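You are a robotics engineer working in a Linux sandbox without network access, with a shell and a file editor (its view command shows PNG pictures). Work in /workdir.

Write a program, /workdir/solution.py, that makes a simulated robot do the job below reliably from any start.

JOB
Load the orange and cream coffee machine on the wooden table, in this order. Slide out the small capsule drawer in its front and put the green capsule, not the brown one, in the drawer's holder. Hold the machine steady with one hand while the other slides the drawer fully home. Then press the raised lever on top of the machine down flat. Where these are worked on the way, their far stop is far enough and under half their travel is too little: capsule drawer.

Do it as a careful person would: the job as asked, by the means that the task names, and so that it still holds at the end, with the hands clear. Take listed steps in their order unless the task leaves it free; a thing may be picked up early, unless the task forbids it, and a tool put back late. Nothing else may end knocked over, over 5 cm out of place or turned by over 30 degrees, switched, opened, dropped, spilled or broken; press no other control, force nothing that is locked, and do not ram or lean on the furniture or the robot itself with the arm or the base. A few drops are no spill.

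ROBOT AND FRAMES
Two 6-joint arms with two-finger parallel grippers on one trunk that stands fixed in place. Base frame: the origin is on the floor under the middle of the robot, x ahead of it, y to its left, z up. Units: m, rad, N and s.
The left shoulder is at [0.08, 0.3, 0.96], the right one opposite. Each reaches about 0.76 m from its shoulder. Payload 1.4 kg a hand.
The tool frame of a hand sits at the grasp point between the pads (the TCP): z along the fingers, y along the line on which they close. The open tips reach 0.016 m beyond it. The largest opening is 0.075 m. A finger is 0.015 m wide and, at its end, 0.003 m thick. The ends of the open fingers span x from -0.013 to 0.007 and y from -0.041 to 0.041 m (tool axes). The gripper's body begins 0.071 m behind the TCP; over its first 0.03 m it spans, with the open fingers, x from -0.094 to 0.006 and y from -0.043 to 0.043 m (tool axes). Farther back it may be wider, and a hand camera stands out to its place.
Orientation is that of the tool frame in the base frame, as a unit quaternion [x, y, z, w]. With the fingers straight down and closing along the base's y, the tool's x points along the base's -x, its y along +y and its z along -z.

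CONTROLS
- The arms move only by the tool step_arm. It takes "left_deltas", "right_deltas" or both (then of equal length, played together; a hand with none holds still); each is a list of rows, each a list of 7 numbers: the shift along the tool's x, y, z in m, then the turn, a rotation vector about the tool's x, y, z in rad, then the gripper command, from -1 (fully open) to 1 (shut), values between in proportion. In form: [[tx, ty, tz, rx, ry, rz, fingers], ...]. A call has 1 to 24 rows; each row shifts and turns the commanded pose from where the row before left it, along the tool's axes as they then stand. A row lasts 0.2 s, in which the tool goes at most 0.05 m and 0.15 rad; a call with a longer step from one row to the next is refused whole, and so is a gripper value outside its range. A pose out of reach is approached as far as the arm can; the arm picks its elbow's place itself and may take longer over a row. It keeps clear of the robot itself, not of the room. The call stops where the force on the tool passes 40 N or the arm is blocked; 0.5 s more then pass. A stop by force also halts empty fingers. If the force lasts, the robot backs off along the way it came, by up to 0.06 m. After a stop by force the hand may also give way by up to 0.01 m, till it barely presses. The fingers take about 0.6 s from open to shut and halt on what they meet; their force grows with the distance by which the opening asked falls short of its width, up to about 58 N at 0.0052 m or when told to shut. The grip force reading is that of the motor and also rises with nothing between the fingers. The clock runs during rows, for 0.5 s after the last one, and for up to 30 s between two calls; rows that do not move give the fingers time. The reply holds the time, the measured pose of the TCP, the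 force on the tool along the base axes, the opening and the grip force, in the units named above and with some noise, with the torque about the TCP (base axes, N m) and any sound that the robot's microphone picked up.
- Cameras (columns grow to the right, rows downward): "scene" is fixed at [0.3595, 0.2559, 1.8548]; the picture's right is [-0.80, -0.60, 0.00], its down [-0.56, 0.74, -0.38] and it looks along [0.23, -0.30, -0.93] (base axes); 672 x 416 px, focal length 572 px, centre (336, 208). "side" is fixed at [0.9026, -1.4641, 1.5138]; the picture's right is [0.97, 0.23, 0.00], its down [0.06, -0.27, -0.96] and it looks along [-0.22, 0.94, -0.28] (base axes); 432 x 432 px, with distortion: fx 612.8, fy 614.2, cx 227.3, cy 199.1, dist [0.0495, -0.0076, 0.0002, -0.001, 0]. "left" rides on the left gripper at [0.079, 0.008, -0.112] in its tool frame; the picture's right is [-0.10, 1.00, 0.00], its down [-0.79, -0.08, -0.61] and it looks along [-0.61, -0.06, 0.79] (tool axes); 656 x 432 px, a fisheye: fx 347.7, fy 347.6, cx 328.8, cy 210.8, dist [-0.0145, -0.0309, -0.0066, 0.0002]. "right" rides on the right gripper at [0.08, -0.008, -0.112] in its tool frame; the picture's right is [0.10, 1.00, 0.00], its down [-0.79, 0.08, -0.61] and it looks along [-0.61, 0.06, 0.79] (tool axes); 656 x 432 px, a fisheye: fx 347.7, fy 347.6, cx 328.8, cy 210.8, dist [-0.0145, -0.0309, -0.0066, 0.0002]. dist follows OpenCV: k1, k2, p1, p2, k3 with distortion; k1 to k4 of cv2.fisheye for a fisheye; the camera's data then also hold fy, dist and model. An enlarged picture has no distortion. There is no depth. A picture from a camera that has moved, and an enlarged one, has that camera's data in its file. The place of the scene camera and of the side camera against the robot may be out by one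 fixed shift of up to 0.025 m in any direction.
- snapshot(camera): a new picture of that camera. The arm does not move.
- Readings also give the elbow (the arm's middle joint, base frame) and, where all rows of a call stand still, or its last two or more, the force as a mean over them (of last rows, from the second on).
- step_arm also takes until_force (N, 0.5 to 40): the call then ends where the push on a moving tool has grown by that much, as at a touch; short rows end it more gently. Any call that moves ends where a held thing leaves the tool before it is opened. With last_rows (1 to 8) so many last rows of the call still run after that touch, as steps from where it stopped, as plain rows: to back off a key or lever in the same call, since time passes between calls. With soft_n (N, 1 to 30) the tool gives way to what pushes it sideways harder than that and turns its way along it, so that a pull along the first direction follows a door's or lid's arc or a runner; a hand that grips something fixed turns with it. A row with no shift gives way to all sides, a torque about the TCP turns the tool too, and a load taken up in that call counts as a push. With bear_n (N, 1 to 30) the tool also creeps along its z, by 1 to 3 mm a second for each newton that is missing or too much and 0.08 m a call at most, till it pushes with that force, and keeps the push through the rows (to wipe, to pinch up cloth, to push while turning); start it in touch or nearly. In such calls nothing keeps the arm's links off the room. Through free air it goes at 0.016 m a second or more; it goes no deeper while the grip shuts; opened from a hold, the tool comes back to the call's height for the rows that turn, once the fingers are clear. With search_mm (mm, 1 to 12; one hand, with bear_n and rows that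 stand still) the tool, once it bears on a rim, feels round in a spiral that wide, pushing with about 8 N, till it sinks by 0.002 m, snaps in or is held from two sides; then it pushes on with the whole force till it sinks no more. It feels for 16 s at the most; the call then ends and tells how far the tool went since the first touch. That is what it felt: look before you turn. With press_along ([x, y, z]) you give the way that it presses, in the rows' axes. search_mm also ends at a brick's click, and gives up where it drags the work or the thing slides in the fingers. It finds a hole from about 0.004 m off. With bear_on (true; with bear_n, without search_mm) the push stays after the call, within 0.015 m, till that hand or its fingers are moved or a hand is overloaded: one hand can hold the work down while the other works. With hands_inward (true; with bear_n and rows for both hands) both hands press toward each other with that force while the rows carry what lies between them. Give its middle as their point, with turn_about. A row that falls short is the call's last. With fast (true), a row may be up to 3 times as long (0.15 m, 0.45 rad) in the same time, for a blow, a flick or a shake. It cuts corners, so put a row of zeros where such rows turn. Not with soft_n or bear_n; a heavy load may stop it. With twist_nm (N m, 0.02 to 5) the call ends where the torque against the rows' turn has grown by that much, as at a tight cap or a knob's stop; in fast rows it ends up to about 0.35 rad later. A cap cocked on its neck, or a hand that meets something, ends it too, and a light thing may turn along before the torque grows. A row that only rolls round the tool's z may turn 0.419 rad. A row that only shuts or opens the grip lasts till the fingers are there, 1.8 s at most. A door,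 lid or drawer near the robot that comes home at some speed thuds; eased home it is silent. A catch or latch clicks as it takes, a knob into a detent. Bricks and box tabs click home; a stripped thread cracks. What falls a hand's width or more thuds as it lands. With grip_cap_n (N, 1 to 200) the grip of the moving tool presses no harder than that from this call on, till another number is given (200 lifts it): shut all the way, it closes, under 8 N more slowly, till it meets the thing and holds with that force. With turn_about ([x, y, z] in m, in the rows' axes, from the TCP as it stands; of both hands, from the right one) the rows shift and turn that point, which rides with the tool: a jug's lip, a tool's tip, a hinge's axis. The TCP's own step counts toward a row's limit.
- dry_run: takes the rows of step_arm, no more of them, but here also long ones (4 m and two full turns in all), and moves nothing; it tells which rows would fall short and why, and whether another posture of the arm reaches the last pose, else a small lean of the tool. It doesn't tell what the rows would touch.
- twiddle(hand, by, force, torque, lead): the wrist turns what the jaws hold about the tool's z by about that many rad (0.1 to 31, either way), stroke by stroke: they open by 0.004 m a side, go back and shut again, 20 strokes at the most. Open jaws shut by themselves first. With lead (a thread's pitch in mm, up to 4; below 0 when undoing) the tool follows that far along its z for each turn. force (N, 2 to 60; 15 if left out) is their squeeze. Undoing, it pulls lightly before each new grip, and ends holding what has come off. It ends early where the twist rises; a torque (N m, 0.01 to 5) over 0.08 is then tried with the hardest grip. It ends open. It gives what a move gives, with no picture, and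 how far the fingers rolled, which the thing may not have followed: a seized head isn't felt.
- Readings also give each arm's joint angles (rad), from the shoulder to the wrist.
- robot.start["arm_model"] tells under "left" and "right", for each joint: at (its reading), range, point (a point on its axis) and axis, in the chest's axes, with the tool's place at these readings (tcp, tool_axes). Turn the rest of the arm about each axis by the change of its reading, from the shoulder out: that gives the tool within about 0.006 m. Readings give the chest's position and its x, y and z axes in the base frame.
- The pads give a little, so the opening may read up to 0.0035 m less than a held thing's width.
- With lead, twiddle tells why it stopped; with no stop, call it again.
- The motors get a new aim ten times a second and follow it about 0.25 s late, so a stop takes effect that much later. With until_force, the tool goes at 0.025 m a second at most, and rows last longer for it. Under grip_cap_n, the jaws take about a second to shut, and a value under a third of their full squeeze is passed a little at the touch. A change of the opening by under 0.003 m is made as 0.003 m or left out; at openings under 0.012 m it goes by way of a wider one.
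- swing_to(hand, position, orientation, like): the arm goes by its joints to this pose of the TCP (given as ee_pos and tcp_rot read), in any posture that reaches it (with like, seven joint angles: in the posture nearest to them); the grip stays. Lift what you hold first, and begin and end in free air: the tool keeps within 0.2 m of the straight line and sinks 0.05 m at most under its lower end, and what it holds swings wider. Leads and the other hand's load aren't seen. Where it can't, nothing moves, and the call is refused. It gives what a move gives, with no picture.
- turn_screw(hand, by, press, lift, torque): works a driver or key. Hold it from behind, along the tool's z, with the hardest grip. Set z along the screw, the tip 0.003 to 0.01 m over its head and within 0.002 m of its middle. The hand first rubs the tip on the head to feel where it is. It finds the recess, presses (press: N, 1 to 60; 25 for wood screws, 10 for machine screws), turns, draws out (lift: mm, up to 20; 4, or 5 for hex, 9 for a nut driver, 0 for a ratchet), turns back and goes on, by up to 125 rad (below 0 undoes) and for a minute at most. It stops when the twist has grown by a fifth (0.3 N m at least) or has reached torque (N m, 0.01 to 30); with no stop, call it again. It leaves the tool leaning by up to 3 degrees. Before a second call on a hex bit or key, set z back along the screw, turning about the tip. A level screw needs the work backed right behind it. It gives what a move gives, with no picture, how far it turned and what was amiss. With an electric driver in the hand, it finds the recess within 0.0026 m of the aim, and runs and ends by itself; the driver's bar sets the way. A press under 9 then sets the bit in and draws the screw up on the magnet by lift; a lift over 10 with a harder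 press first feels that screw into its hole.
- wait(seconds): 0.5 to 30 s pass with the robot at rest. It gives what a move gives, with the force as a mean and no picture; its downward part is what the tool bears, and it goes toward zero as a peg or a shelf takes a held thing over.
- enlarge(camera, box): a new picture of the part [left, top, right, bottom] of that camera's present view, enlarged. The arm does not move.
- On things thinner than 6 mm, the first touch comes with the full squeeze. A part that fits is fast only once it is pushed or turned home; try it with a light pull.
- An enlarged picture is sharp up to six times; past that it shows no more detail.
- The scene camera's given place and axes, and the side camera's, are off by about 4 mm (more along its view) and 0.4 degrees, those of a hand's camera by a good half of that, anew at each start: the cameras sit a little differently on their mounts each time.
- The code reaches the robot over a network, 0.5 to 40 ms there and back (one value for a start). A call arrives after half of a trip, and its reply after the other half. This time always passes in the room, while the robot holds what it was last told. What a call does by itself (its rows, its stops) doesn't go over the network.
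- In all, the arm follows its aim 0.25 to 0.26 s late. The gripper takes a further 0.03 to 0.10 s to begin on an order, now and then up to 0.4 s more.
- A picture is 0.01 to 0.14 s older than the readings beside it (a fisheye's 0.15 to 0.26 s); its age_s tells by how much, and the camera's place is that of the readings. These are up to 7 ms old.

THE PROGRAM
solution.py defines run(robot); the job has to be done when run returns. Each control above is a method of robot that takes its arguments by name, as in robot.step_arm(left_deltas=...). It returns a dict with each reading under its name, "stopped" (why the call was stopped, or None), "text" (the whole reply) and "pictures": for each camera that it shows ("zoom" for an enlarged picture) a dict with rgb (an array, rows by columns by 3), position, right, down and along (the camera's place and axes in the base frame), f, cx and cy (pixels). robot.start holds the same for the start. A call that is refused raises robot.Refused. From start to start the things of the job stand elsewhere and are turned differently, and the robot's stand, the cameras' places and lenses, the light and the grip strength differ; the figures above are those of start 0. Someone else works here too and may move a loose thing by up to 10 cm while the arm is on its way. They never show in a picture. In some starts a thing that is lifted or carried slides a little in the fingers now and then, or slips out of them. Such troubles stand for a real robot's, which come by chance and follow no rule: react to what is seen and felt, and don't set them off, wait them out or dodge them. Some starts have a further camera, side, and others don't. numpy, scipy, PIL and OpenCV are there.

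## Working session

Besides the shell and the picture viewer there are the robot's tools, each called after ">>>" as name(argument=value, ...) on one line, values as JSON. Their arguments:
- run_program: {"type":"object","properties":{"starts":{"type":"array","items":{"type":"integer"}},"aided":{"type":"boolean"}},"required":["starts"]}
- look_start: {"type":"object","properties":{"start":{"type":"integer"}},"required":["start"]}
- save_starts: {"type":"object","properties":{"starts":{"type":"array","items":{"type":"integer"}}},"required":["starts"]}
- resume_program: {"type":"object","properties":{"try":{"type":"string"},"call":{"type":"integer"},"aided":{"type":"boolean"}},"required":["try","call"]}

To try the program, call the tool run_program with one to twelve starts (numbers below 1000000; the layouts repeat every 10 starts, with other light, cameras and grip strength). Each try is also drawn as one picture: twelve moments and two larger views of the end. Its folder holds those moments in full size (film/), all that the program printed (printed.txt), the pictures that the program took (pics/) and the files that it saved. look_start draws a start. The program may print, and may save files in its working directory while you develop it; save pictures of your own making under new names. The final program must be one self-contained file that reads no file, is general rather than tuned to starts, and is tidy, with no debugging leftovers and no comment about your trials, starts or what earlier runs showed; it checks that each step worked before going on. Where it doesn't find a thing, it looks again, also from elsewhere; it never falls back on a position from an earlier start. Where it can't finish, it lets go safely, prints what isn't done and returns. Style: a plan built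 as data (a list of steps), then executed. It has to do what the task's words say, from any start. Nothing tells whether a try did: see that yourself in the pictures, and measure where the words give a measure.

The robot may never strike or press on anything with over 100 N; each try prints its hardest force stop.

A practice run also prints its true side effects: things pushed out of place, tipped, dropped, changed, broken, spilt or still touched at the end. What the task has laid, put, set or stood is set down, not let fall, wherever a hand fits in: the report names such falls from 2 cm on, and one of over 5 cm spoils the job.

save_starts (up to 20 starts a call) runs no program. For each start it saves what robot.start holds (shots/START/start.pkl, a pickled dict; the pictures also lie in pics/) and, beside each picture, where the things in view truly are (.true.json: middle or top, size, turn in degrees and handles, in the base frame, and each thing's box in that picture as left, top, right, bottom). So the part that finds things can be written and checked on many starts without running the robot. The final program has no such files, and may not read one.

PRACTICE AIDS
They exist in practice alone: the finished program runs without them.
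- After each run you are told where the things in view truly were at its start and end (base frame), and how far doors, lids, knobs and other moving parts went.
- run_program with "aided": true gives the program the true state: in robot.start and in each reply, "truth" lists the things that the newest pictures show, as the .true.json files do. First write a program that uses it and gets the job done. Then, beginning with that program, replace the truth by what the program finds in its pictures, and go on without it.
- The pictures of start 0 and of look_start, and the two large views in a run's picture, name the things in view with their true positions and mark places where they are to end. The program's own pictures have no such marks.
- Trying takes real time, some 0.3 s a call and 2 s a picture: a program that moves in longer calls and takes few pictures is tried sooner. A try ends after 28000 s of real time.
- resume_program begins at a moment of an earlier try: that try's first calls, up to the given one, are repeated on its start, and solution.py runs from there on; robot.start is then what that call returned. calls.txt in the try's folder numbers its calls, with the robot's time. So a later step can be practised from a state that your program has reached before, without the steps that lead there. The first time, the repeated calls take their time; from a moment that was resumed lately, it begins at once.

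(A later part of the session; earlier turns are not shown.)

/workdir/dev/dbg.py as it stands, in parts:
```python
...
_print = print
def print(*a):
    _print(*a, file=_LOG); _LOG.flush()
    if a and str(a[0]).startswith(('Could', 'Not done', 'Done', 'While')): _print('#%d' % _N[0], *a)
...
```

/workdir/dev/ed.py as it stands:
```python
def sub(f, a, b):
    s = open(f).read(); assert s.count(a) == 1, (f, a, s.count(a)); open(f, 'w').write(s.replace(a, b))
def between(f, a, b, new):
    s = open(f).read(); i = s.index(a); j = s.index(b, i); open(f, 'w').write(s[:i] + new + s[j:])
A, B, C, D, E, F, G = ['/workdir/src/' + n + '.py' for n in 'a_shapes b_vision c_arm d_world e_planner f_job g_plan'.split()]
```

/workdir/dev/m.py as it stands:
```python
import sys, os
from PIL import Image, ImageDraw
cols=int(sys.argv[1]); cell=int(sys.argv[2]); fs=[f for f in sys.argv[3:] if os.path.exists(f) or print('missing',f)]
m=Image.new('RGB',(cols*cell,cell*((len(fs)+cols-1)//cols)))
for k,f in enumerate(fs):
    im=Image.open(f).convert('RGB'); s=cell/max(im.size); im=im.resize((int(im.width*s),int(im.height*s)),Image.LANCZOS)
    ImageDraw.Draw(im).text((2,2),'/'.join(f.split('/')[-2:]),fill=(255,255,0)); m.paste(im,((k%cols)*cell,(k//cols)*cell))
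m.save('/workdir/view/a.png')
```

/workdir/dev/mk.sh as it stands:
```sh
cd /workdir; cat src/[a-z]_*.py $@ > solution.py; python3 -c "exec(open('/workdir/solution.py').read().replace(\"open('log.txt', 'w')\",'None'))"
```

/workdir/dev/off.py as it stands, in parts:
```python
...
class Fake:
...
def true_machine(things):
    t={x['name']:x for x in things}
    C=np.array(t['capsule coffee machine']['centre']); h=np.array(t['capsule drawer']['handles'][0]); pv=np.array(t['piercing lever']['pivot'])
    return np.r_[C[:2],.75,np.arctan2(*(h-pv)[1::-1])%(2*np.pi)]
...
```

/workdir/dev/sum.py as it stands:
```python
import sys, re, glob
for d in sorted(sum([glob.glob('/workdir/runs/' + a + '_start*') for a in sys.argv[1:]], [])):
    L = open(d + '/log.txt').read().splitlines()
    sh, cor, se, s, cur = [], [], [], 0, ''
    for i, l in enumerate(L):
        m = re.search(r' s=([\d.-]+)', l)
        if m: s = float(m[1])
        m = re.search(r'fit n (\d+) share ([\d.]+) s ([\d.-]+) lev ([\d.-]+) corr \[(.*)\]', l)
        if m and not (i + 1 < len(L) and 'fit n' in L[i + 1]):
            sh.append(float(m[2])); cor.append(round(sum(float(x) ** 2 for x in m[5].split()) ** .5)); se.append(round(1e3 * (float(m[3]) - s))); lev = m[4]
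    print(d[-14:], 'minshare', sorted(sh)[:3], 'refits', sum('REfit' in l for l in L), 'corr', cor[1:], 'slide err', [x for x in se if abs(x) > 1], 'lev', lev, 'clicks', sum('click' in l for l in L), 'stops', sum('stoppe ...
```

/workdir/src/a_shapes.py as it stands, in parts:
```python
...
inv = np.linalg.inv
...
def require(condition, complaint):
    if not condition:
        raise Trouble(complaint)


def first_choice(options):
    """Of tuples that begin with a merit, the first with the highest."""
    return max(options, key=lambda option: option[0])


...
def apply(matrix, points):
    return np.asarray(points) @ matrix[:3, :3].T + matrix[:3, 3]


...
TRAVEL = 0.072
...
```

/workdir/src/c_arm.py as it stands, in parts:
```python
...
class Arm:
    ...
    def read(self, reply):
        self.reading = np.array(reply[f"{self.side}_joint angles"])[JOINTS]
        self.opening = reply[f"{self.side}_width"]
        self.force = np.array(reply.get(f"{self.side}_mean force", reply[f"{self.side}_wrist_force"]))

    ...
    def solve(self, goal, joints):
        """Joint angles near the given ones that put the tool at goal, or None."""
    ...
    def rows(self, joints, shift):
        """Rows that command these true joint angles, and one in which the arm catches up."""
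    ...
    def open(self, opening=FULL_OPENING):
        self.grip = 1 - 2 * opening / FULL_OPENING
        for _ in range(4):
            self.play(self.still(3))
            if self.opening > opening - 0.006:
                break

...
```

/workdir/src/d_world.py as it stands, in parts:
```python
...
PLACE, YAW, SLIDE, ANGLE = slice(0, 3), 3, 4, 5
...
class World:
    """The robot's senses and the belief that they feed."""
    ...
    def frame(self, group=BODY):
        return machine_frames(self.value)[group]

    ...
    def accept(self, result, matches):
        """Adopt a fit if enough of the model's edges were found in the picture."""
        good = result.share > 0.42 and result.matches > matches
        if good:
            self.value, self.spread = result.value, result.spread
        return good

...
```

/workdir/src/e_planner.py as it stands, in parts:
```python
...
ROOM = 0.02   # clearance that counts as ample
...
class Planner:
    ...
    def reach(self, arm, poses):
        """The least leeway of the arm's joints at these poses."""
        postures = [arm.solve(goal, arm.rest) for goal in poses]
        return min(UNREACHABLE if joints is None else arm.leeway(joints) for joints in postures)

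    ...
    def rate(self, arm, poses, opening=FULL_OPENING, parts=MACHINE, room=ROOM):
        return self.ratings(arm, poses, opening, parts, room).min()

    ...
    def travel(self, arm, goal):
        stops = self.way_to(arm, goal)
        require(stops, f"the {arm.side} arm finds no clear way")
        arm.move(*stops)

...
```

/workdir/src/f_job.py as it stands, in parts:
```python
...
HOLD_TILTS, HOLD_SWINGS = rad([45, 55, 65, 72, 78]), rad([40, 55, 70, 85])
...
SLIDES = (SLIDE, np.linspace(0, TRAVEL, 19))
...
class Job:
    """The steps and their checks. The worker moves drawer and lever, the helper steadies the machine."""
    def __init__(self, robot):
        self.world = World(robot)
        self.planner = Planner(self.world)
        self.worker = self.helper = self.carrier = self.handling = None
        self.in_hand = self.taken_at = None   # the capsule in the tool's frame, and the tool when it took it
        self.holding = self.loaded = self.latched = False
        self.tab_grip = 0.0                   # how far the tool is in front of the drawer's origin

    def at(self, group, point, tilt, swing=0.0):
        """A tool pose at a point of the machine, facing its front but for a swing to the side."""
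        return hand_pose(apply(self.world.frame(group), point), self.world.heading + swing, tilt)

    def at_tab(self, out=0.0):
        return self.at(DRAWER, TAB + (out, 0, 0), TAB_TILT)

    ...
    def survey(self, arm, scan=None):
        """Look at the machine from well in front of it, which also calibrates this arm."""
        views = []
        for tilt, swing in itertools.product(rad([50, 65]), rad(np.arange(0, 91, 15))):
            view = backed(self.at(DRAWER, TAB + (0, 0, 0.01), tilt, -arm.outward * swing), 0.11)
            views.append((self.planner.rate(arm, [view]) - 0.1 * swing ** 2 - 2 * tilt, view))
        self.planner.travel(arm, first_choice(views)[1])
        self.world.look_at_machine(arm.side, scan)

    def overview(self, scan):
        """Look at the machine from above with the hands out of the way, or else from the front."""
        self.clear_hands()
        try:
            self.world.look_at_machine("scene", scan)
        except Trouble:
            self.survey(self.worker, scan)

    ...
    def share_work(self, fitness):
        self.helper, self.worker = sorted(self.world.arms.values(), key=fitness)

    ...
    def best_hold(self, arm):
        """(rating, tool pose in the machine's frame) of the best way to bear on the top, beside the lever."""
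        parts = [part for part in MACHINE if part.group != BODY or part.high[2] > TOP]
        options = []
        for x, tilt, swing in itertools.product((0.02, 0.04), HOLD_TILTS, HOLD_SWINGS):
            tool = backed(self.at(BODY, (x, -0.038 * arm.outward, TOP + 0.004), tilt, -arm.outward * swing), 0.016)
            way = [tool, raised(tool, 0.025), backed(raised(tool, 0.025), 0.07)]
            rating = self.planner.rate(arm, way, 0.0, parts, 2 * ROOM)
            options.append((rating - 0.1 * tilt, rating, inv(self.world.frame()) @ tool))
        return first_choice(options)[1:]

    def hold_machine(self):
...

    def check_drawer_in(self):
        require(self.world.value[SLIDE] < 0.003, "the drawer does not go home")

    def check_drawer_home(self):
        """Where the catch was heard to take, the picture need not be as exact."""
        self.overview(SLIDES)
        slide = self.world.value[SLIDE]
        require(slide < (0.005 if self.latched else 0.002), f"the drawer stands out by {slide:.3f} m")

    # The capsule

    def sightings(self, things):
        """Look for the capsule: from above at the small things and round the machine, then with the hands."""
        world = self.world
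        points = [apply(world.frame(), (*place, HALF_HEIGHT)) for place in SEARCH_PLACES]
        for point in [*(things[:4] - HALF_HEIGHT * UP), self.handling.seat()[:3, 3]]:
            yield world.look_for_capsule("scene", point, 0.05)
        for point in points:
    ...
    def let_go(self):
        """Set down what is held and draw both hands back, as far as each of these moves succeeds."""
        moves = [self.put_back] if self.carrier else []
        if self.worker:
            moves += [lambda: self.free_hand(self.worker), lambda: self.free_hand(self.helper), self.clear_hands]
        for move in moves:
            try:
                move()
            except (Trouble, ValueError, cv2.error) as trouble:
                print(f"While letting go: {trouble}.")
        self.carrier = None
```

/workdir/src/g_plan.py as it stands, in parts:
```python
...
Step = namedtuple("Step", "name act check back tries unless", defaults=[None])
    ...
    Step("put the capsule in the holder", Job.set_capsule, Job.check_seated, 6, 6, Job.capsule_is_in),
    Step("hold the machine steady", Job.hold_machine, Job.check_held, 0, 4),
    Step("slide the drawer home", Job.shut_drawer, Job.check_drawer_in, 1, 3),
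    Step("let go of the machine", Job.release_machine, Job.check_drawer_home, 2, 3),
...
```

```bash
cd /workdir && awk '/^> hold_machine/{n++} n>=2' runs/028_start322/log.txt | cut -c1-200 | sed -n 1,118p
```

```text
> hold_machine
  #82 t119.7 l n14  uvz [ 301.2 -355.9  246.6] F(uvz) [ 1.2  1.7 -2.2] w 0.0745  
> survey right
  #83 t123.4 r n15  uvz [311.9   0.5 256.4] F(uvz) [ 1.6  5.9 -2. ] w 0.0749  
  #84 pic right
     machine fit n 140 share 0.71 s 0.0660 lev 54.4 corr [-0.2  0.8  0.5]
  #85 t126.8 r n2 {'grip_cap_n': 35} uvz [312.6  -0.3 256.4] F(uvz) [ 0.4  3.2 -1.3] w 0.0000  
  #86 t127.7 r n2 {'grip_cap_n': 35} uvz [312.6  -0.3 256.4] F(uvz) [ 0.3  3.1 -1.1] w 0.0000  
  #87 t131.3 r n13  uvz [ 47.5 120.5 303.9] F(uvz) [ 7.1 -1.4 -3.4] w 0.0000   err [ -1  35 -37  41  -6 -27]
  #88 pic right
     machine fit n 127 share 0.66 s 0.0653 lev 54.4 corr [-1.7  1.1  3.1]
  #89 t132.9 r n4  uvz [ 42.2  59.9 281.2] F(uvz) [2.1 1.6 0.8] w 0.0000   err [  0  -9  49 -42  13  20]
  #90 pic right
     machine fit n 130 share 0.73 s 0.0648 lev 54.4 corr [-0.8  0.6 -0.4]
  #91 t134.1 r n2  uvz [ 40.9  53.5 256. ] F(uvz) [-6.4 -0.5  0.8] w 0.0000  
  #92 t135.0 r n2  uvz [ 41.3  53.6 261.6] F(uvz) [ 0.8  1.  -0.8] w 0.0000  
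     settled [ 0.  -0.4 -1.3]
  #93 t136.7 r n6  uvz [ 40.4  52.8 253.2] F(uvz) [1.3 0.  1.9] w 0.0000  
  #94 t138.9 r n8  uvz [ 43.9  54.4 250.8] F(uvz) [2.9 0.1 6.6] w 0.0000   err [ 0 60 26 71 73  9]
> shut_drawer
> grip_tab
> survey left
  #95 t142.4 l n14  uvz [309.2  -3.2 256.8] F(uvz) [-0.3 -5.2 -3.1] w 0.0745  
  #96 pic left
     machine fit n 153 share 0.81 s 0.0657 lev 54.4 corr [-0.   0.   0.7]
  #97 t144.0 l n4  uvz [259.9  -0.2 209.8] F(uvz) [ 1.4 -1.   2.8] w 0.0745  
  #98 pic left
     machine fit n 133 share 0.81 s 0.0657 lev 54.4 corr [-0.   0.6  0.8]
  #99 t145.8 l n5  uvz [228.5  -0.6 173.1] F(uvz) [ 1.4 -0.3  1.3] w 0.0745  
  #100 t146.9 l n3  uvz [226.   2. 177.] F(uvz) [ 0.8 -0.7 -2. ] w 0.0745  
  #101 t147.8 l n2  uvz [224.2   0.5 179.1] F(uvz) [-3.2  5.7  0.3] w 0.0745  
     settled [ 1.5 -0.5 -1.1]
  #102 t149.8 l n2 {'grip_cap_n': 35} uvz [224.4  -2.9 178.1] F(uvz) [-1.3  3.1  0.3] w 0.0437  
  #103 t150.7 l n2 {'grip_cap_n': 35} uvz [224.4  -2.9 178.1] F(uvz) [-2.1  4.1  0.8] w 0.0437  
> slide  
  #104 t153.5 l n11  uvz [171.8  -2.3 177.8] F(uvz) [ 5.  -4.5  0.6] w 0.0437  
  #105 t154.4 l n2  uvz [172.1  -2.  177.8] F(uvz) [ 0.2 -0.4  1. ] w 0.0437  
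> slide  
  #106 t155.9 l n5  uvz [162.   -2.  177.4] F(uvz) [ 9.8 -5.8  0.6] w 0.0437  ['heard: click'] err [-16  21 -10 -44  -9 -26]
  #107 t156.9 l n2  uvz [163.2  -1.3 178. ] F(uvz) [ 0.1 -0.5  0.6] w 0.0437  
> leave_tab
  #108 t158.2 l n3  uvz [163.2  -2.1 177.9] F(uvz) [ 2.1 -2.2 -0.4] w 0.0745  
  #109 t159.4 l n3  uvz [201.2   0.3 212.2] F(uvz) [-3.9  2.9  0. ] w 0.0745  
Could not slide the drawer home: the drawer does not go home.
> let_go
  #110 t160.3 l n2  uvz [200.6  -0.4 211.4] F(uvz) [ 0.3 -1.6 -1.1] w 0.0745  
  #111 t161.9 r n5  uvz [ 44.1  52.7 253.6] F(uvz) [ 0.8 -0.5 -1.1] w 0.0000  
> release_machine
  #112 t162.8 r n2  uvz [ 44.2  52.7 254.7] F(uvz) [-4.1  0.6  1. ] w 0.0000  
  #113 t164.2 r n4  uvz [ 46.6  92.3 290.6] F(uvz) [-8.1  0.1  1. ] w 0.0000  
  #114 t168.0 r n16  uvz [303.3 410.7 247.3] F(uvz) [-2.1 -0.2  1.3] w 0.0000  
  #115 t169.8 r n3  uvz [303.9 411.7 247.2] F(uvz) [-1.  -0.1  0.9] w 0.0749  
> clear_hands
  #116 t173.2 l n14  uvz [ 304.8 -356.6  248.3] F(uvz) [-0.1  1.4 -0.1] w 0.0745  
> find_machine
  #117 pic scene s=0.0000 C=[0.508,0.028,0.939]/0 M=[0.602,0.029]/-90.0/0
  #118 pic scene
     machine fit n 86 share 0.61 s 0.0045 lev 54.0 corr [35.3 -3.8 89.9]
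     machine fit n 95 share 0.65 s 0.0044 lev 54.4 corr [-2.4 -0.7 -2.3]
     machine fit n 97 share 0.67 s 0.0045 lev 54.3 corr [16.9 -4.7 45.9]
> overview 
> clear_hands
  #119 pic scene
     machine fit n 110 share 0.76 s 0.0002 lev 54.3 corr [ 0.3 -0.2  0.8]
> hold_machine
> survey right
  #120 t178.8 r n15  uvz [241.1   2.3 259.5] F(uvz) [ 0.7  4.8 -1.3] w 0.0749  
  #121 pic right
     machine fit n 135 share 0.69 s 0.0001 lev 54.3 corr [2.  0.1 0.9]
  #122 t182.2 r n2 {'grip_cap_n': 35} uvz [242.3   1.4 260.8] F(uvz) [ 0.3  1.6 -0.7] w 0.0000  
  #123 t183.1 r n2 {'grip_cap_n': 35} uvz [242.3   1.4 260.8] F(uvz) [ 0.3  1.2 -0.3] w 0.0000  
  #124 t186.8 r n13  uvz [ 47.1 118.4 299.9] F(uvz) [ 9.2 -2.8 -2.6] w 0.0000  
  #125 pic right
     machine fit n 103 share 0.73 s -0.0010 lev 54.4 corr [1.  0.3 3.8]
  #126 t188.4 r n4  uvz [ 43.5  60.1 276.5] F(uvz) [-6.1 -0.9  1.6] w 0.0000  
  #127 pic right
     machine fit n 115 share 0.72 s -0.0010 lev 54.4 corr [-2.2  3.2 -0.3]
  #128 t189.7 r n3  uvz [ 41.1  55.  261.9] F(uvz) [-5.9 -0.1  1. ] w 0.0000  
     settled [ 0.3 -1.8 -1.6]
  #129 t191.5 r n6  uvz [ 38.6  53.7 253.2] F(uvz) [5.9 1.6 0.3] w 0.0000  
  #130 t193.6 r n8  uvz [ 40.5  53.6 250.9] F(uvz) [2.1 0.  6.8] w 0.0000   err [ 0 50 42 74 69  4]
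> shut_drawer
> grip_tab
> survey left
  #131 t197.1 l n14  uvz [238.1  -0.4 260.1] F(uvz) [ 1.2 -4.3 -1.5] w 0.0745  
  #132 pic left
     machine fit n 128 share 0.70 s -0.0003 lev 54.4 corr [ 0.2 -4.1  1.6]
  #133 t198.7 l n4  uvz [196.   -2.1 206.7] F(uvz) [1.6 1.  1.8] w 0.0745  
  #134 pic left
     machine fit n 130 share 0.77 s -0.0005 lev 54.4 corr [ 0.8  0.7 -0.6]
  #135 t200.4 l n5  uvz [162.4  -0.  179.9] F(uvz) [ 4.4 -1.8  0.7] w 0.0745  
  #136 t201.4 l n2  uvz [162.1  -0.6 172.2] F(uvz) [2.4 1.3 1.8] w 0.0745  
  #137 t202.3 l n2  uvz [161.9  -2.2 174.4] F(uvz) [ 2.1  0.6 -1.1] w 0.0745  
  #138 t203.3 l n2  uvz [161.8  -0.6 175. ] F(uvz) [ 2.1  1.2 -1.7] w 0.0745  
  #139 t204.2 l n2  uvz [161.6  -0.6 175.7] F(uvz) [ 5.3 -1.4 -2.4] w 0.0745  
     settled [-2.1  0.6  2.3]
  #140 t206.3 l n2 {'grip_cap_n': 35} uvz [161.7  -3.9 175.1] F(uvz) [ 2.3  0.8 -0.8] w 0.0437  
  #141 t207.3 l n2 {'grip_cap_n': 35} uvz [162.3  -3.1 175.1] F(uvz) [ 2.1  0.8 -0.1] w 0.0437  
> slide  
  #142 t208.4 l n3  uvz [161.4  -4.1 174.5] F(uvz) [10.2 -5.3 -0.7] w 0.0437  
  #143 t209.4 l n2  uvz [161.   -4.  174.7] F(uvz) [12.  -6.2  0.2] w 0.0437  
  #144 t210.3 l n2  uvz [160.8  -3.  175.6] F(uvz) [14.3 -6.8  0.8] w 0.0437   err [-19  29 -16 -49  -7 -31]
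  #145 t211.3 l n2  uvz [160.4  -3.4 174.9] F(uvz) [16.1 -6.4  2.8] w 0.0437   err [-21  30 -10 -75  -3 -39]
  #146 t212.2 l n2  uvz [155.7  -3.2 174.8] F(uvz) [14.4 -5.1  2.7] w 0.0437   err [-21  30 -14 -66  -4 -32]
  #147 t213.2 l n2  uvz [155.5  -3.  174.8] F(uvz) [16.4 -4.8  3.1] w 0.0437   err [-27  36 -18 -76  -5 -38]
  #148 t214.1 l n2  uvz [149.1  -2.2 175.5] F(uvz) [12.2 -3.9  3. ] w 0.0437   err [-22  31  -7 -78   1 -34]
  #149 t215.2 l n3  uvz [150.2  -1.8 175.3] F(uvz) [ 7.5 -4.6 -0.2] w 0.0437  
> leave_tab
  #150 t216.6 l n3  uvz [149.7  -1.4 176.9] F(uvz) [ 5.5 -3.8 -1.4] w 0.0745  
  #151 t217.7 l n3  uvz [179.9   4.4 217.6] F(uvz) [-3.7  2.8  0.4] w 0.0745  
> release_machine
  #152 t219.2 r n5  uvz [ 42.4  52.1 253.5] F(uvz) [-3.1  0.1  1.1] w 0.0000  
  #153 t220.6 r n4  uvz [ 44.8  90.7 291.7] F(uvz) [ 2.  -0.2 -1.9] w 0.0000  
  #154 t224.4 r n16  uvz [303.1 410.1 248.6] F(uvz) [-2.5 -1.5  1.7] w 0.0000  
  #155 t226.2 r n3  uvz [303.3 410.7 248.6] F(uvz) [-2.   0.   1.3] w 0.0749  
> overview 
> clear_hands
  #156 t229.6 l n14  uvz [ 298.  -359.5  243.4] F(uvz) [ 1.9  2.5 -3.2] w 0.0745  
```

```bash
cd /workdir && python3 - <<'EOF'
import glob,re
out=[]
for d in sorted(glob.glob('runs/01[5-9]_*')+glob.glob('runs/02*_*')):
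    try: L=open(d+'/log.txt').read().splitlines()
    except: continue
    st=None; rows=[]; pulls=[]
    for l in L:
        if l.startswith('> ') and l.split()[1] in('shut_drawer','open_drawer','leave_tab','press_lever','let_go'): st=l.split()[1]; k=0
        if l.startswith('> slide'): k+=1
        m=re.search(r'uvz \[(.*?)\] F\(uvz\) \[(.*?)\]',l)
        if m and st=='shut_drawer' and k==2: rows.append((float(m[2].split()[0]),'click' in l,float(m[1].split()[0])))
        if m and st=='open_drawer' and k==1: pulls.append(float(m[2].split()[0]))
    if rows: out.append('%s:%d/%.0f%s/%.0f'%(d[5:].replace('_start','-'),len(rows)-1,max(r[0] for r in rows),'' if any(r[1] for r in rows) else '!NOCLICK',min(pulls)))
print(' '.join(out))
EOF
```

```text
015-21:1/8/-5 015-35:1/6/-4 015-46:1/10/-5 018-0:1/6/-5 018-21:1/9/-6 018-46:1/8/-6 018-52:1/7/-5 018-64:1/8/-5 018-79:1/8/-4 019-108:1/8/-6 019-115:1/8/-5 019-21:1/10/-6 019-79:1/4/-5 019-83:1/8/-7 019-97:1/8/-8 020-154:1/8/-5 021-0:1/8/-6 021-165:1/7/-4 021-176:1/8/-7 021-187:1/10/-4 021-198:1/10/-5 021-3:1/4/-5 023-121:1/8/-9 023-132:1/7/-4 023-143:1/8/-6 023-154:1/7/-5 024-200:1/9/-6 024-211:1/9/-6 024-228:1/8/-6 025-240:1/9/-6 025-257:3/10/-5 025-266:1/7/-5 026-240:1/8/-5 026-266:1/8/-6 026-3:1/8/-5 027-276:1/7/-5 027-281:1/9/-7 027-292:1/7/-5 028-310:1/8/-6 028-322:1/10/-5 028-333:1/9/-6 028-345:1/8/-5 028-368:1/7/-6
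```

```bash
cd /workdir && cat > /tmp/e7.py <<'EOF'
exec(open('/workdir/dev/ed.py').read())
between(F,'    def check_drawer_in(self):','    # The capsule','''    def drawer_is_in(self):
        return self.world.value[SLIDE] < 0.002

    def check_drawer_pushed(self):
        require(self.latched or self.world.value[SLIDE] < 0.004, "the drawer does not go home")

    def check_drawer_home(self):
        """Where the catch was heard to take, the picture need not be as exact."""
        self.overview(SLIDES)
        slide = self.world.value[SLIDE]
        require(self.drawer_is_in() or (self.latched and slide < 0.005), f"the drawer stands out by {slide:.3f} m")

''')
sub(G,'''Step("hold the machine steady", Job.hold_machine, Job.check_held, 0, 4),''','''Step("hold the machine steady", Job.hold_machine, Job.check_held, 0, 4, Job.drawer_is_in),''')
sub(G,'''Job.check_drawer_in, 1, 3),''','''Job.check_drawer_pushed, 1, 3, Job.drawer_is_in),''')
EOF
python3 /tmp/e7.py; python3 dev/sum.py 028; for s in 345 333 310; do grep -A16 -m1 "^> hold_machine" runs/028_start$s/log.txt | cut -c1-150 | tail -10; done; ls runs/028_start345/ | head -5; ls runs/028_start345/film
```

```text
s/028_start310 minshare [0.53, 0.56, 0.59] refits 14 corr [1, 35, 9, 4, 28, 1, 0, 2, 3, 4, 11, 1, 9, 9, 5, 2, 1, 4, 1, 0, 3, 8, 3, 1, 8] slide err [2, 2, 2, -2, -2, -2] lev 0.1 clicks 2 stops 0  cpu 24
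s/028_start322 minshare [0.38, 0.54, 0.66] refits 2 corr [1, 21, 6, 4, 15, 1, 3, 2, 2, 4, 2, 3, 2, 1, 4, 1, 1, 1, 49, 1, 2, 4, 4, 4, 1, 1, 10, 4, 1, 2, 3, 1, 3] slide err [-2, -2, -2, 4, -2] lev -0.2 clicks 2 stops 0  cpu 27
s/028_start333 minshare [0.52, 0.55, 0.62] refits 1 corr [0, 33, 6, 7, 10, 1, 2, 1, 2, 1, 2, 2, 3, 7, 3, 8, 3, 2, 2, 0, 2, 5, 3, 1, 3] slide err [-2, -2, -2, -2] lev 0.4 clicks 2 stops 0  cpu 24
s/028_start345 minshare [0.53, 0.6, 0.63] refits 0 corr [1, 25, 11, 4, 17, 2, 3, 1, 2, 3, 2, 3, 3, 2, 5, 5, 2, 3, 1, 0, 4, 3, 1, 1, 2] slide err [2, 2] lev 0.2 clicks 2 stops 0  cpu 19
s/028_start368 minshare [0.5, 0.57, 0.61] refits 5 corr [0, 17, 9, 2, 21, 2, 1, 3, 3, 2, 4, 1, 4, 7, 4, 2, 5, 2, 2, 0, 2, 6, 1, 0, 6] slide err [-2, -3, -2] lev 0.2 clicks 2 stops 0  cpu 21
  #10 t16.8 r n10  uvz [ 63.6 104.9 301.3] F(uvz) [ 8.1  1.3 -1.6] w 0.0000   err [ -5  -9  43 -50 -11  19]
  #11 pic right
     machine fit n 126 share 0.65 s 0.0010 lev 54.5 corr [ 4.5 -8.4  4.6]
  #12 t18.1 r n3  uvz [ 34.7  58.  279.8] F(uvz) [-4.9 -1.2  2. ] w 0.0000  
  #13 pic right
     machine fit n 97 share 0.76 s 0.0010 lev 54.5 corr [ 1.8  2.9 -2.8]
  #14 t19.4 r n3  uvz [ 31.5  50.7 257.4] F(uvz) [ 7.6  1.8 -0.6] w 0.0000  
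  #15 t20.3 r n2  uvz [ 28.   49.8 261.4] F(uvz) [ 6.   2.6 -1.2] w 0.0000  
     settled [ 0.7  0.7 -1.2]
  #16 t21.6 r n4  uvz [ 24.3  49.9 253.9] F(uvz) [-7.  -1.9  3. ] w 0.0000  
  #10 t17.0 r n11  uvz [ 48.2 120.7 292.1] F(uvz) [ 7.7  0.3 -2.8] w 0.0000   err [  0  12  14 -54 -18  28]
  #11 pic right
     machine fit n 93 share 0.54 s -0.0016 lev 54.5 corr [-0.7  5.7 -1.2]
     machine REfit n 94 share 0.55 s -0.0016 lev 54.5 corr [-0.7  5.8 -1.2]
  #12 t19.7 r n4  uvz [ 32.3  59.5 277.9] F(uvz) [ 6.9  1.9 -0.8] w 0.0000  
  #13 pic right
     machine fit n 137 share 0.74 s -0.0015 lev 54.5 corr [-1.1  6.  -2.4]
  #14 t21.0 r n3  uvz [ 24.4  53.2 255.6] F(uvz) [-7.1 -0.5  1.7] w 0.0000  
  #15 t21.9 r n2  uvz [ 23.9  53.4 253.7] F(uvz) [-5.9 -0.7  1.1] w 0.0000  
  #16 t22.8 r n2  uvz [ 25.9  51.7 254.8] F(uvz) [-7.8 -1.7  1. ] w 0.0000  
  #10 t17.0 r n11  uvz [ 44.5 121.9 285.1] F(uvz) [ 6.9  1.2 -2. ] w 0.0000   err [ -3 -13  44 -47  -9  17]
  #11 pic right
     machine fit n 89 share 0.48 s -0.0008 lev 54.5 corr [-2.6  9.2  2.4]
     machine REfit n 93 share 0.50 s -0.0007 lev 54.5 corr [-2.2  8.6  2.4]
     machine REfit n 96 share 0.52 s -0.0007 lev 54.5 corr [-2.2  8.6  2.4]
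     machine REfit n 98 share 0.53 s -0.0007 lev 54.5 corr [-2.1  8.5  2.4]
     machine REfit n 100 share 0.53 s -0.0008 lev 54.5 corr [-2.9  9.7  2.5]
     machine REfit n 105 share 0.56 s -0.0007 lev 54.5 corr [-2.2  8.5  2.5]
  #12 t19.7 r n4  uvz [ 43.3  59.1 286.3] F(uvz) [ 5.7  3.4 -0.7] w 0.0000  
  #13 pic right
calls.txt
film
film.png
fits.pkl
log.txt
00_0s.png
01_18s.png
02_31s.png
03_50s.png
04_68s.png
05_89s.png
06_103s.png
07_125s.png
08_148s.png
09_176s.png
10_198s.png
11_231s.png
```

```bash
cd /workdir && grep -B1 "share 0.[345]" runs/028_start{310,322,333,368}/log.txt | grep -v "^--" | grep -v REfit | cut -c6-130 | paste - - | sed 's/  */ /g' | cut -c1-190 | head -30; python3 dev/m.py 3 430 runs/028_start310/v011_m.jpg runs/028_start310/v013_m.jpg runs/028_start333/v011_m.jpg
```

```text
028_start310/log.txt- #11 pic right	028_start310/log.txt: machine fit n 89 share 0.48 s -0.0008 lev 54.5 corr [-2.6 9.2 2.4]
028_start310/log.txt- #42 pic left	028_start310/log.txt: machine fit n 115 share 0.59 s 0.0666 lev 54.6 corr [ 0.3 -4.1 -1.8]
028_start310/log.txt- #59 pic left	028_start310/log.txt: machine fit n 75 share 0.55 s 0.0671 lev 54.6 corr [-1.9 9.6 5. ]
028_start310/log.txt- #80 pic right	028_start310/log.txt: machine fit n 119 share 0.49 s 0.0655 lev 54.6 corr [0.4 3.8 2. ]
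028_start322/log.txt- #66 pic right C=[0.439,0.029,1.001]/3	028_start322/log.txt: machine fit n 73 share 0.50 s 0.0667 lev 54.4 corr [-1.5 0.1 0.6]
028_start322/log.txt- #157 pic scene C=[0.52,0.026,0.939]/0 M=[0.614,0.027]/-90.0/0	028_start322/log.txt: machine fit n 53 share 0.38 s 0.0415 lev 54.6 corr [-0.5 -0.9 -0.2]
028_start333/log.txt- #11 pic right	028_start333/log.txt: machine fit n 93 share 0.54 s -0.0016 lev 54.5 corr [-0.7 5.7 -1.2]
028_start333/log.txt- #91 pic right	028_start333/log.txt: machine fit n 123 share 0.52 s 0.0706 lev 54.6 corr [ 2. -1. 1.8]
028_start368/log.txt- #81 pic right	028_start368/log.txt: machine fit n 75 share 0.50 s 0.0713 lev 54.8 corr [ 5. -4.6 -2.2]
028_start368/log.txt- #87 pic right	028_start368/log.txt: machine fit n 130 share 0.56 s 0.0703 lev 54.8 corr [-1.8 0.7 -0. ]
```

View /workdir/view/a.png

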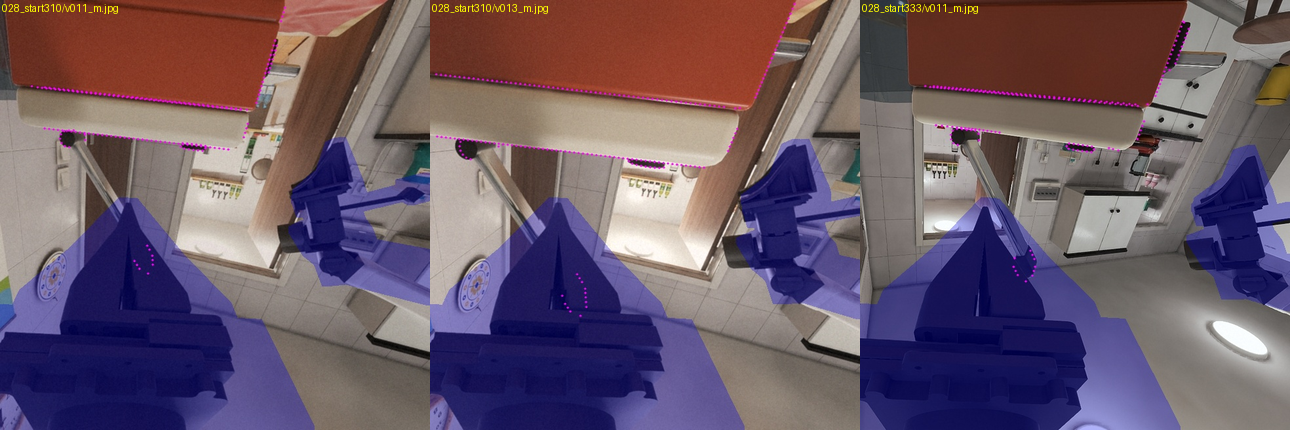

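```bash
cd /workdir && cat > /tmp/e8.py <<'EOF'
exec(open('/workdir/dev/ed.py').read())
sub(D,'good = result.share > 0.42 and result.matches > matches','good = result.matches > matches and result.share > (0.35 if result.matches > 70 else 0.42)')
sub(F,'''        self.tab_grip = 0.0                   # how far the tool is in front of the drawer's origin
''','''        self.tab_grip = 0.0                   # how far the tool is in front of the drawer's origin
        self.variety = 0.0                    # how much of a rating is left to chance

    def pick(self, options):
        """(rating, choice) of the best of these (rating, demerit, choice); after trouble, of one of the good ones."""
        return first_choice((rating * (1 - self.variety * self.world.chance.random()) - demerit, rating, choice)
                            for rating, demerit, choice in options)[1:]
''')
sub(F,'''            views.append((self.planner.rate(arm, [view]) - 0.1 * swing ** 2 - 2 * tilt, view))
        self.planner.travel(arm, first_choice(views)[1])
''','''            views.append((self.planner.rate(arm, [view]), 0.1 * swing ** 2 + 2 * tilt, view))
        self.planner.travel(arm, self.pick(views)[1])
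''')
sub(F,'''            rating = self.planner.rate(arm, way, 0.0, parts, 2 * ROOM)
            options.append((rating - 0.1 * tilt, rating, inv(self.world.frame()) @ tool))
        return first_choice(options)[1:]
''','''            options.append((self.planner.rate(arm, way, 0.0, parts, 2 * ROOM), 0.1 * tilt, inv(frame) @ tool))
        return self.pick(options)
''')
sub(F,'''        options = []
        for x, tilt, swing in itertools.product((0.02, 0.04), HOLD_TILTS''','''        frame, options = self.world.frame(), []
        for x, tilt, swing in itertools.product((0.02, 0.04), HOLD_TILTS''')
sub(F,'''                print(f"While letting go: {trouble}.")
        self.carrier = None
''','''                print(f"While letting go: {trouble}.")
        self.carrier, self.variety = None, 0.3
''')
EOF
python3 /tmp/e8.py; sed -n 1,110p src/f_job.py; cat > /tmp/hc.py <<'EOF'
exec(open('/workdir/dev/off.py').read())
for st in range(10):
    R=Fake(st); j=Job(R); w=j.world; w.value[:4]=true_machine(R.things)
    for a in w.arms.values(): a.reading=a.solve(a.home,a.rest)
    j.share_work(lambda arm: min(j.planner.reach(arm, [j.at_tab(), j.at_tab(TRAVEL)]), 10 * j.best_hold(arm.other)[0]))
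    r,h=j.best_hold(j.helper); z=h[:3,2]
    print(st,j.helper.side,'rating %.2f tilt %.0f swing %.0f'%(r,np.degrees(np.arccos(-z[2])),np.degrees(np.arctan2(-z[1],-z[0]))),apply(h,(0,0,0.016)))
EOF
python3 /tmp/hc.py
```

```text
# ---------------------------------------------------------------- the steps

KNOB_GRIP = np.array([0.166, 0.0, 0.003])   # in the lever's frame
TAB_TILT = rad(52)
KNOB_TILTS = rad([50, 90])                  # of the hand on the flat and on the raised lever
HOLD_TILTS, HOLD_SWINGS = rad([45, 55, 65, 72, 78]), rad([40, 55, 70, 85])
CAPSULE_GRIP, HANDLE_GRIP = 12, 35
HOLD_FORCE, MOST_LEVER_FORCE = 8.0, 30.0
SLIDES = (SLIDE, np.linspace(0, TRAVEL, 19))
ANGLES = (ANGLE, np.linspace(0, RAISED, 19))
LOW_ANGLES = (ANGLE, rad(np.linspace(0, 33, 23)))
SEARCH_PLACES = [(0.22, 0.0), (0.32, 0.15), (0.32, -0.15), (0.10, 0.17), (0.10, -0.17)]   # in the machine's frame


class Job:
    """The steps and their checks. The worker moves drawer and lever, the helper steadies the machine."""

    def __init__(self, robot):
        self.world = World(robot)
        self.planner = Planner(self.world)
        self.worker = self.helper = self.carrier = self.handling = None
        self.in_hand = self.taken_at = None   # the capsule in the tool's frame, and the tool when it took it
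        self.holding = self.loaded = self.latched = False
        self.tab_grip = 0.0                   # how far the tool is in front of the drawer's origin
        self.variety = 0.0                    # how much of a rating is left to chance

    def pick(self, options):
        """(rating, choice) of the best of these (rating, demerit, choice); after trouble, of one of the good ones."""
        return first_choice((rating * (1 - self.variety * self.world.chance.random()) - demerit, rating, choice)
                            for rating, demerit, choice in options)[1:]

    def at(self, group, point, tilt, swing=0.0):
        """A tool pose at a point of the machine, facing its front but for a swing to the side."""
        return hand_pose(apply(self.world.frame(group), point), self.world.heading + swing, tilt)

    def at_tab(self, out=0.0):
        return self.at(DRAWER, TAB + (out, 0, 0), TAB_TILT)

    def at_knob(self, angle):
        """The tool pose that pinches the ends of the lever's knob when the lever stands at this angle."""
        knob = apply(pose(PIVOT, (0, -angle, 0)), KNOB_GRIP)
        return self.at(BODY, knob, np.interp(angle, (0, RAISED), KNOB_TILTS)) @ pose(-PINCH)

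    def survey(self, arm, scan=None):
        """Look at the machine from well in front of it, which also calibrates this arm."""
        views = []
        for tilt, swing in itertools.product(rad([50, 65]), rad(np.arange(0, 91, 15))):
            view = backed(self.at(DRAWER, TAB + (0, 0, 0.01), tilt, -arm.outward * swing), 0.11)
            views.append((self.planner.rate(arm, [view]), 0.1 * swing ** 2 + 2 * tilt, view))
        self.planner.travel(arm, self.pick(views)[1])
        self.world.look_at_machine(arm.side, scan)

    def overview(self, scan):
        """Look at the machine from above with the hands out of the way, or else from the front."""
        self.clear_hands()
        try:
            self.world.look_at_machine("scene", scan)
        except Trouble:
            self.survey(self.worker, scan)

    # The machine

    def find_machine(self):
        world = self.world
        found = world.find_machine("scene")
        for arm in world.arms.values():
            if not found:
                arm.move(arm.lookout)
                found = world.find_machine(arm.side)
                arm.move(arm.home)
        require(found, "the coffee machine is not to be seen")
        self.share_work(lambda arm: min(self.planner.reach(arm, [self.at_tab(), self.at_tab(TRAVEL)]),
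                                        10 * self.best_hold(arm.other)[0]))
        self.overview(SLIDES)

    def share_work(self, fitness):
        self.helper, self.worker = sorted(self.world.arms.values(), key=fitness)

    def check_reach(self):
        require(self.planner.reach(self.worker, [self.at_tab()]) > 0, "the drawer is out of reach")

    def best_hold(self, arm):
        """(rating, tool pose in the machine's frame) of the best way to bear on the top, beside the lever."""
        parts = [part for part in MACHINE if part.group != BODY or part.high[2] > TOP]
        frame, options = self.world.frame(), []
        for x, tilt, swing in itertools.product((0.02, 0.04), HOLD_TILTS, HOLD_SWINGS):
            tool = backed(self.at(BODY, (x, -0.038 * arm.outward, TOP + 0.004), tilt, -arm.outward * swing), 0.016)
            way = [tool, raised(tool, 0.025), backed(raised(tool, 0.025), 0.07)]
            options.append((self.planner.rate(arm, way, 0.0, parts, 2 * ROOM), 0.1 * tilt, inv(frame) @ tool))
        return self.pick(options)

    def hold_machine(self):
        """Press the helper's shut fingertips on the machine's top."""
        arm, world = self.helper, self.world
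        self.planner.go_home(self.worker)
        self.survey(arm)
        arm.shut(HANDLE_GRIP)
        _, hold = self.best_hold(arm)
        for distance in (0.07, 0.01):
            self.planner.travel(arm, backed(raised(world.frame() @ hold, 0.025), distance))
            world.look_at_machine(arm.side)
        tool = world.frame() @ hold
        arm.settle(raised(tool, 0.008), tolerance=0.003)
        self.holding = True
        arm.move(raised(tool, -0.005), shift=0.006, touching=True)
        arm.press(tool, -HOLD_FORCE * UP, HOLD_FORCE, shift=0.012)

    def check_held(self):
0 right rating 0.70 tilt 72 swing 85 [0.04  0.038 0.247]
1 left rating 0.70 tilt 65 swing -85 [ 0.04  -0.038  0.247]
2 right rating 0.70 tilt 72 swing 85 [0.04  0.038 0.247]
3 right rating 0.60 tilt 78 swing 70 [0.02  0.038 0.247]
4 left rating 0.71 tilt 65 swing -85 [ 0.04  -0.038  0.247]
5 right rating 0.53 tilt 72 swing 55 [0.02  0.038 0.247]
6 left rating 0.70 tilt 65 swing -85 [ 0.04  -0.038  0.247]
7 right rating 0.70 tilt 65 swing 85 [0.04  0.038 0.247]
8 right rating 0.70 tilt 65 swing 85 [0.04  0.038 0.247]
9 right rating 0.70 tilt 65 swing 85 [0.04  0.038 0.247]
```

```bash
cd /workdir && cat > dev/blind.py <<'EOF'
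# development only: the first search of the scene camera fails
_wf = World.find_machine
_blind = []
def _wf2(self, camera):
    if camera == 'scene' and not _blind:
        _blind.append(1); return False
    r = _wf(self, camera); _print('search', camera, r, self.value[:4].round(3)); return r
World.find_machine = _wf2
EOF
sh dev/mk.sh dev/dbg.py dev/blind.py
```

```text
(no output)
```

>>> run_program(starts=[370,383,394], aided=true)

```text
start 370: the program ran to its end; ended at 246 s after 157 calls; force stops 0; side effects: none; picture: runs/029_start370/film.png
truly, at the start (base frame, m): capsule drawer middle [0.576, 0.042, 0.924], slid to 0.0 (shut 0.0, open 0.072); coffee capsule middle [0.506, -0.181, 0.764], turned -28.0 degrees; capsule holder top [0.599, 0.037, 0.924], turned -103.0 degrees; capsule coffee machine middle [0.687, 0.017, 0.871], turned -103.0 degrees; piercing lever middle [0.66, 0.023, 1.079], turned to 54.3 degrees (shut 0.0, open 55.0); crumb of crust middle [0.428, 0.244, 0.753], turned -46.0 degrees; crumb of crust middle [0.405, 0.228, 0.751], turned 22.0 degrees; crumb of crust middle [0.45, 0.224, 0.752], turned -113.0 degrees; crumb of crust middle [0.475, 0.24, 0.752], turned 180.0 degrees; coffee capsule middle [0.5, -0.24, 0.764], turned -180.0 degrees; napkin middle [0.477, 0.387, 0.751], its own corners [[0.62, 0.525, 0.751], [0.36, 0.532, 0.753], [0.345, 0.266, 0.751], [0.605, 0.259, 0.752]], 100% lying open; short coffee button middle [0.606, 0.075, 0.995], slid to -0.0 (shut 0.0, open 0.002); mandarin middle [0.708, 0.27, 0.779], turned 180.0 degrees; fruit bowl middle [0.75, 0.27, 0.779], turned -180.0 degrees; long coffee button middle [0.588, -0.001, 0.995], slid to -0.0 (shut 0.0, open 0.002); mandarin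 middle [0.763, 0.242, 0.778], turned 180.0 degrees
truly, at the end (base frame, m): capsule drawer middle [0.575, 0.041, 0.924], slid to 0.0 (shut 0.0, open 0.072); coffee capsule middle [0.595, 0.038, 0.939], turned 21.0 degrees; capsule holder top [0.598, 0.036, 0.924], turned -103.0 degrees; capsule coffee machine middle [0.687, 0.016, 0.871], turned -103.0 degrees; piercing lever middle [0.621, 0.031, 1.002], turned to -0.0 degrees (shut 0.0, open 55.0); napkin middle [0.477, 0.387, 0.751], its own corners [[0.62, 0.525, 0.751], [0.36, 0.532, 0.753], [0.345, 0.266, 0.751], [0.605, 0.259, 0.752]], 100% lying open; crumb of crust middle [0.428, 0.244, 0.753], turned -46.0 degrees; crumb of crust middle [0.405, 0.228, 0.751], turned 22.0 degrees; crumb of crust middle [0.45, 0.224, 0.752], turned -113.0 degrees; crumb of crust middle [0.475, 0.24, 0.752], turned 180.0 degrees; coffee capsule middle [0.5, -0.24, 0.764], turned -180.0 degrees; short coffee button middle [0.605, 0.074, 0.995], slid to -0.0 (shut 0.0, open 0.002)
truly, parts that move: capsule drawer slides from 0 (shut) to 72 (open) mm: 0 at the start, 0 to 69.9 on the way, 0 at the end; piercing lever turns from 0 (shut) to 55 (open) degrees: 54.3 at the start, -0 to 54.4 on the way, -0 at the end; short coffee button slides from 0 (shut) to 2 (open) mm: -0 at the start, -0 to -0 on the way, -0 at the end; long coffee button slides from 0 (shut) to 2 (open) mm: -0 at the start, -0 to -0 on the way, -0 at the end
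#0 Could not find the coffee machine: the left arm does not reach where it has to go.
search scene True [0.666 0.026 0.772 2.911]
#157 Done: the capsule is in, the drawer is home and the lever is flat.

start 383: the program ran to its end; ended at 249 s after 153 calls; force stops 0; side effects: none; picture: runs/029_start383/film.png
truly, at the start (base frame, m): capsule drawer middle [0.59, -0.011, 0.924], slid to 0.0001 (shut 0.0, open 0.072); coffee capsule middle [0.447, 0.048, 0.764], turned -90.0 degrees; capsule holder top [0.613, -0.013, 0.924], turned -95.0 degrees; capsule coffee machine middle [0.704, -0.021, 0.871], turned -95.0 degrees; piercing lever middle [0.676, -0.019, 1.079], turned to 54.3 degrees (shut 0.0, open 55.0); coffee capsule middle [0.396, -0.028, 0.764], turned 135.0 degrees; long coffee button middle [0.608, -0.052, 0.995], slid to -0.0 (shut 0.0, open 0.002); tea towel middle [0.572, -0.573, 1.037], its own corners [[0.661, -0.478, 0.911], [0.473, -0.657, 0.913], [0.491, -0.667, 0.918], [0.67, -0.483, 0.921]], 6% lying open; short coffee button middle [0.615, 0.026, 0.995], slid to -0.0 (shut 0.0, open 0.002); capsule coffee machine plug middle [0.807, -0.31, 0.771], turned 134.0 degrees
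truly, at the end (base frame, m): capsule drawer middle [0.59, -0.011, 0.924], slid to 0.0 (shut 0.0, open 0.072); coffee capsule middle [0.609, -0.011, 0.939], turned -118.0 degrees; capsule holder top [0.613, -0.013, 0.924], turned -95.0 degrees; capsule coffee machine middle [0.704, -0.022, 0.871], turned -95.0 degrees; piercing lever middle [0.637, -0.015, 1.002], turned to 0.1 degrees (shut 0.0, open 55.0); tea towel middle [0.572, -0.573, 1.037], its own corners [[0.661, -0.478, 0.911], [0.473, -0.657, 0.913], [0.491, -0.667, 0.918], [0.67, -0.483, 0.921]], 6% lying open; coffee capsule middle [0.396, -0.028, 0.764], turned 135.0 degrees
truly, parts that move: capsule drawer slides from 0 (shut) to 72 (open) mm: 0.1 at the start, 0 to 71 on the way, 0 at the end; piercing lever turns from 0 (shut) to 55 (open) degrees: 54.3 at the start, 0.1 to 54.5 on the way, 0.1 at the end; long coffee button slides from 0 (shut) to 2 (open) mm: -0 at the start, -0 to -0 on the way, -0 at the end; short coffee button slides from 0 (shut) to 2 (open) mm: -0 at the start, -0 to -0 on the way, -0 at the end; radio tuning knob turns from 0 (shut) to 270 (open) degrees: 0 at the start, 0 to 0 on the way, 0 at the end
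#0 Could not find the coffee machine: the left arm does not reach where it has to go.
search scene True [ 0.685 -0.026  0.762  3.049]
#153 Done: the capsule is in, the drawer is home and the lever is flat.

start 394: the program ran to its end; ended at 236 s after 150 calls; force stops 0; side effects: none; picture: runs/029_start394/film.png
truly, at the start (base frame, m): capsule drawer middle [0.521, -0.111, 0.924], slid to 0.0001 (shut 0.0, open 0.072); coffee capsule middle [0.397, -0.132, 0.764], turned -99.0 degrees; capsule holder top [0.539, -0.097, 0.924], turned -52.0 degrees; capsule coffee machine middle [0.611, -0.041, 0.871], turned -52.0 degrees; piercing lever middle [0.589, -0.058, 1.079], turned to 54.3 degrees (shut 0.0, open 55.0); coffee capsule middle [0.4, -0.24, 0.764], turned -180.0 degrees; crumb of crust middle [0.375, 0.24, 0.752], turned 180.0 degrees; crumb of crust middle [0.328, 0.244, 0.753], turned -46.0 degrees; crumb of crust middle [0.35, 0.224, 0.752], turned -113.0 degrees; napkin middle [0.377, 0.387, 0.751], its own corners [[0.52, 0.525, 0.751], [0.26, 0.532, 0.753], [0.245, 0.266, 0.751], [0.505, 0.259, 0.752]], 100% lying open; crumb of crust middle [0.305, 0.228, 0.751], turned 22.0 degrees; mandarin middle [0.608, 0.27, 0.779], turned 180.0 degrees; long coffee button middle [0.562, -0.128, 0.995], slid to -0.0 (shut 0.0, open 0.002); fruit bowl middle [0.65, 0.27, 0.779], turned -180.0 degrees; short coffee button middle [0.514, -0.067, 0.995], slid to -0.0 (shut 0.0, open 0.002); mandarin middle [0.663, 0.242, 0.778], turned 180.0 degrees
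truly, at the end (base frame, m): capsule drawer middle [0.52, -0.111, 0.924], slid to 0.0 (shut 0.0, open 0.072); coffee capsule middle [0.538, -0.099, 0.939], turned -26.0 degrees; capsule holder top [0.539, -0.096, 0.924], turned -52.0 degrees; capsule coffee machine middle [0.61, -0.041, 0.871], turned -52.0 degrees; piercing lever middle [0.557, -0.082, 1.003], turned to 0.3 degrees (shut 0.0, open 55.0); napkin middle [0.377, 0.387, 0.751], its own corners [[0.52, 0.525, 0.751], [0.26, 0.532, 0.753], [0.245, 0.266, 0.751], [0.505, 0.259, 0.752]], 100% lying open; coffee capsule middle [0.4, -0.24, 0.764], turned -180.0 degrees; crumb of crust middle [0.328, 0.244, 0.753], turned -46.0 degrees; crumb of crust middle [0.305, 0.228, 0.751], turned 22.0 degrees; crumb of crust middle [0.375, 0.24, 0.752], turned 180.0 degrees; crumb of crust middle [0.35, 0.224, 0.752], turned -113.0 degrees; long coffee button middle [0.562, -0.128, 0.995], slid to -0.0 (shut 0.0, open 0.002); short coffee button middle [0.514, -0.067, 0.995], slid to -0.0 (shut 0.0, open 0.002); mandarin middle [0.608, 0.27, 0.779], turned 180.0 degrees; baguette middle [0.65, 0.48, 0.776], turned 180.0 degrees; fruit bowl middle [0.65, 0.27, 0.779], turned -180.0 degrees
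truly, parts that move: capsule drawer slides from 0 (shut) to 72 (open) mm: 0.1 at the start, 0 to 70.9 on the way, 0 at the end; piercing lever turns from 0 (shut) to 55 (open) degrees: 54.3 at the start, 0.3 to 54.4 on the way, 0.3 at the end; long coffee button slides from 0 (shut) to 2 (open) mm: -0 at the start, -0 to -0 on the way, -0 at the end; short coffee button slides from 0 (shut) to 2 (open) mm: -0 at the start, -0 to -0 on the way, -0 at the end
#0 Could not find the coffee machine: the left arm does not reach where it has to go.
search scene True [ 0.588 -0.041  0.764  3.809]
#150 Done: the capsule is in, the drawer is home and the lever is flat.
```

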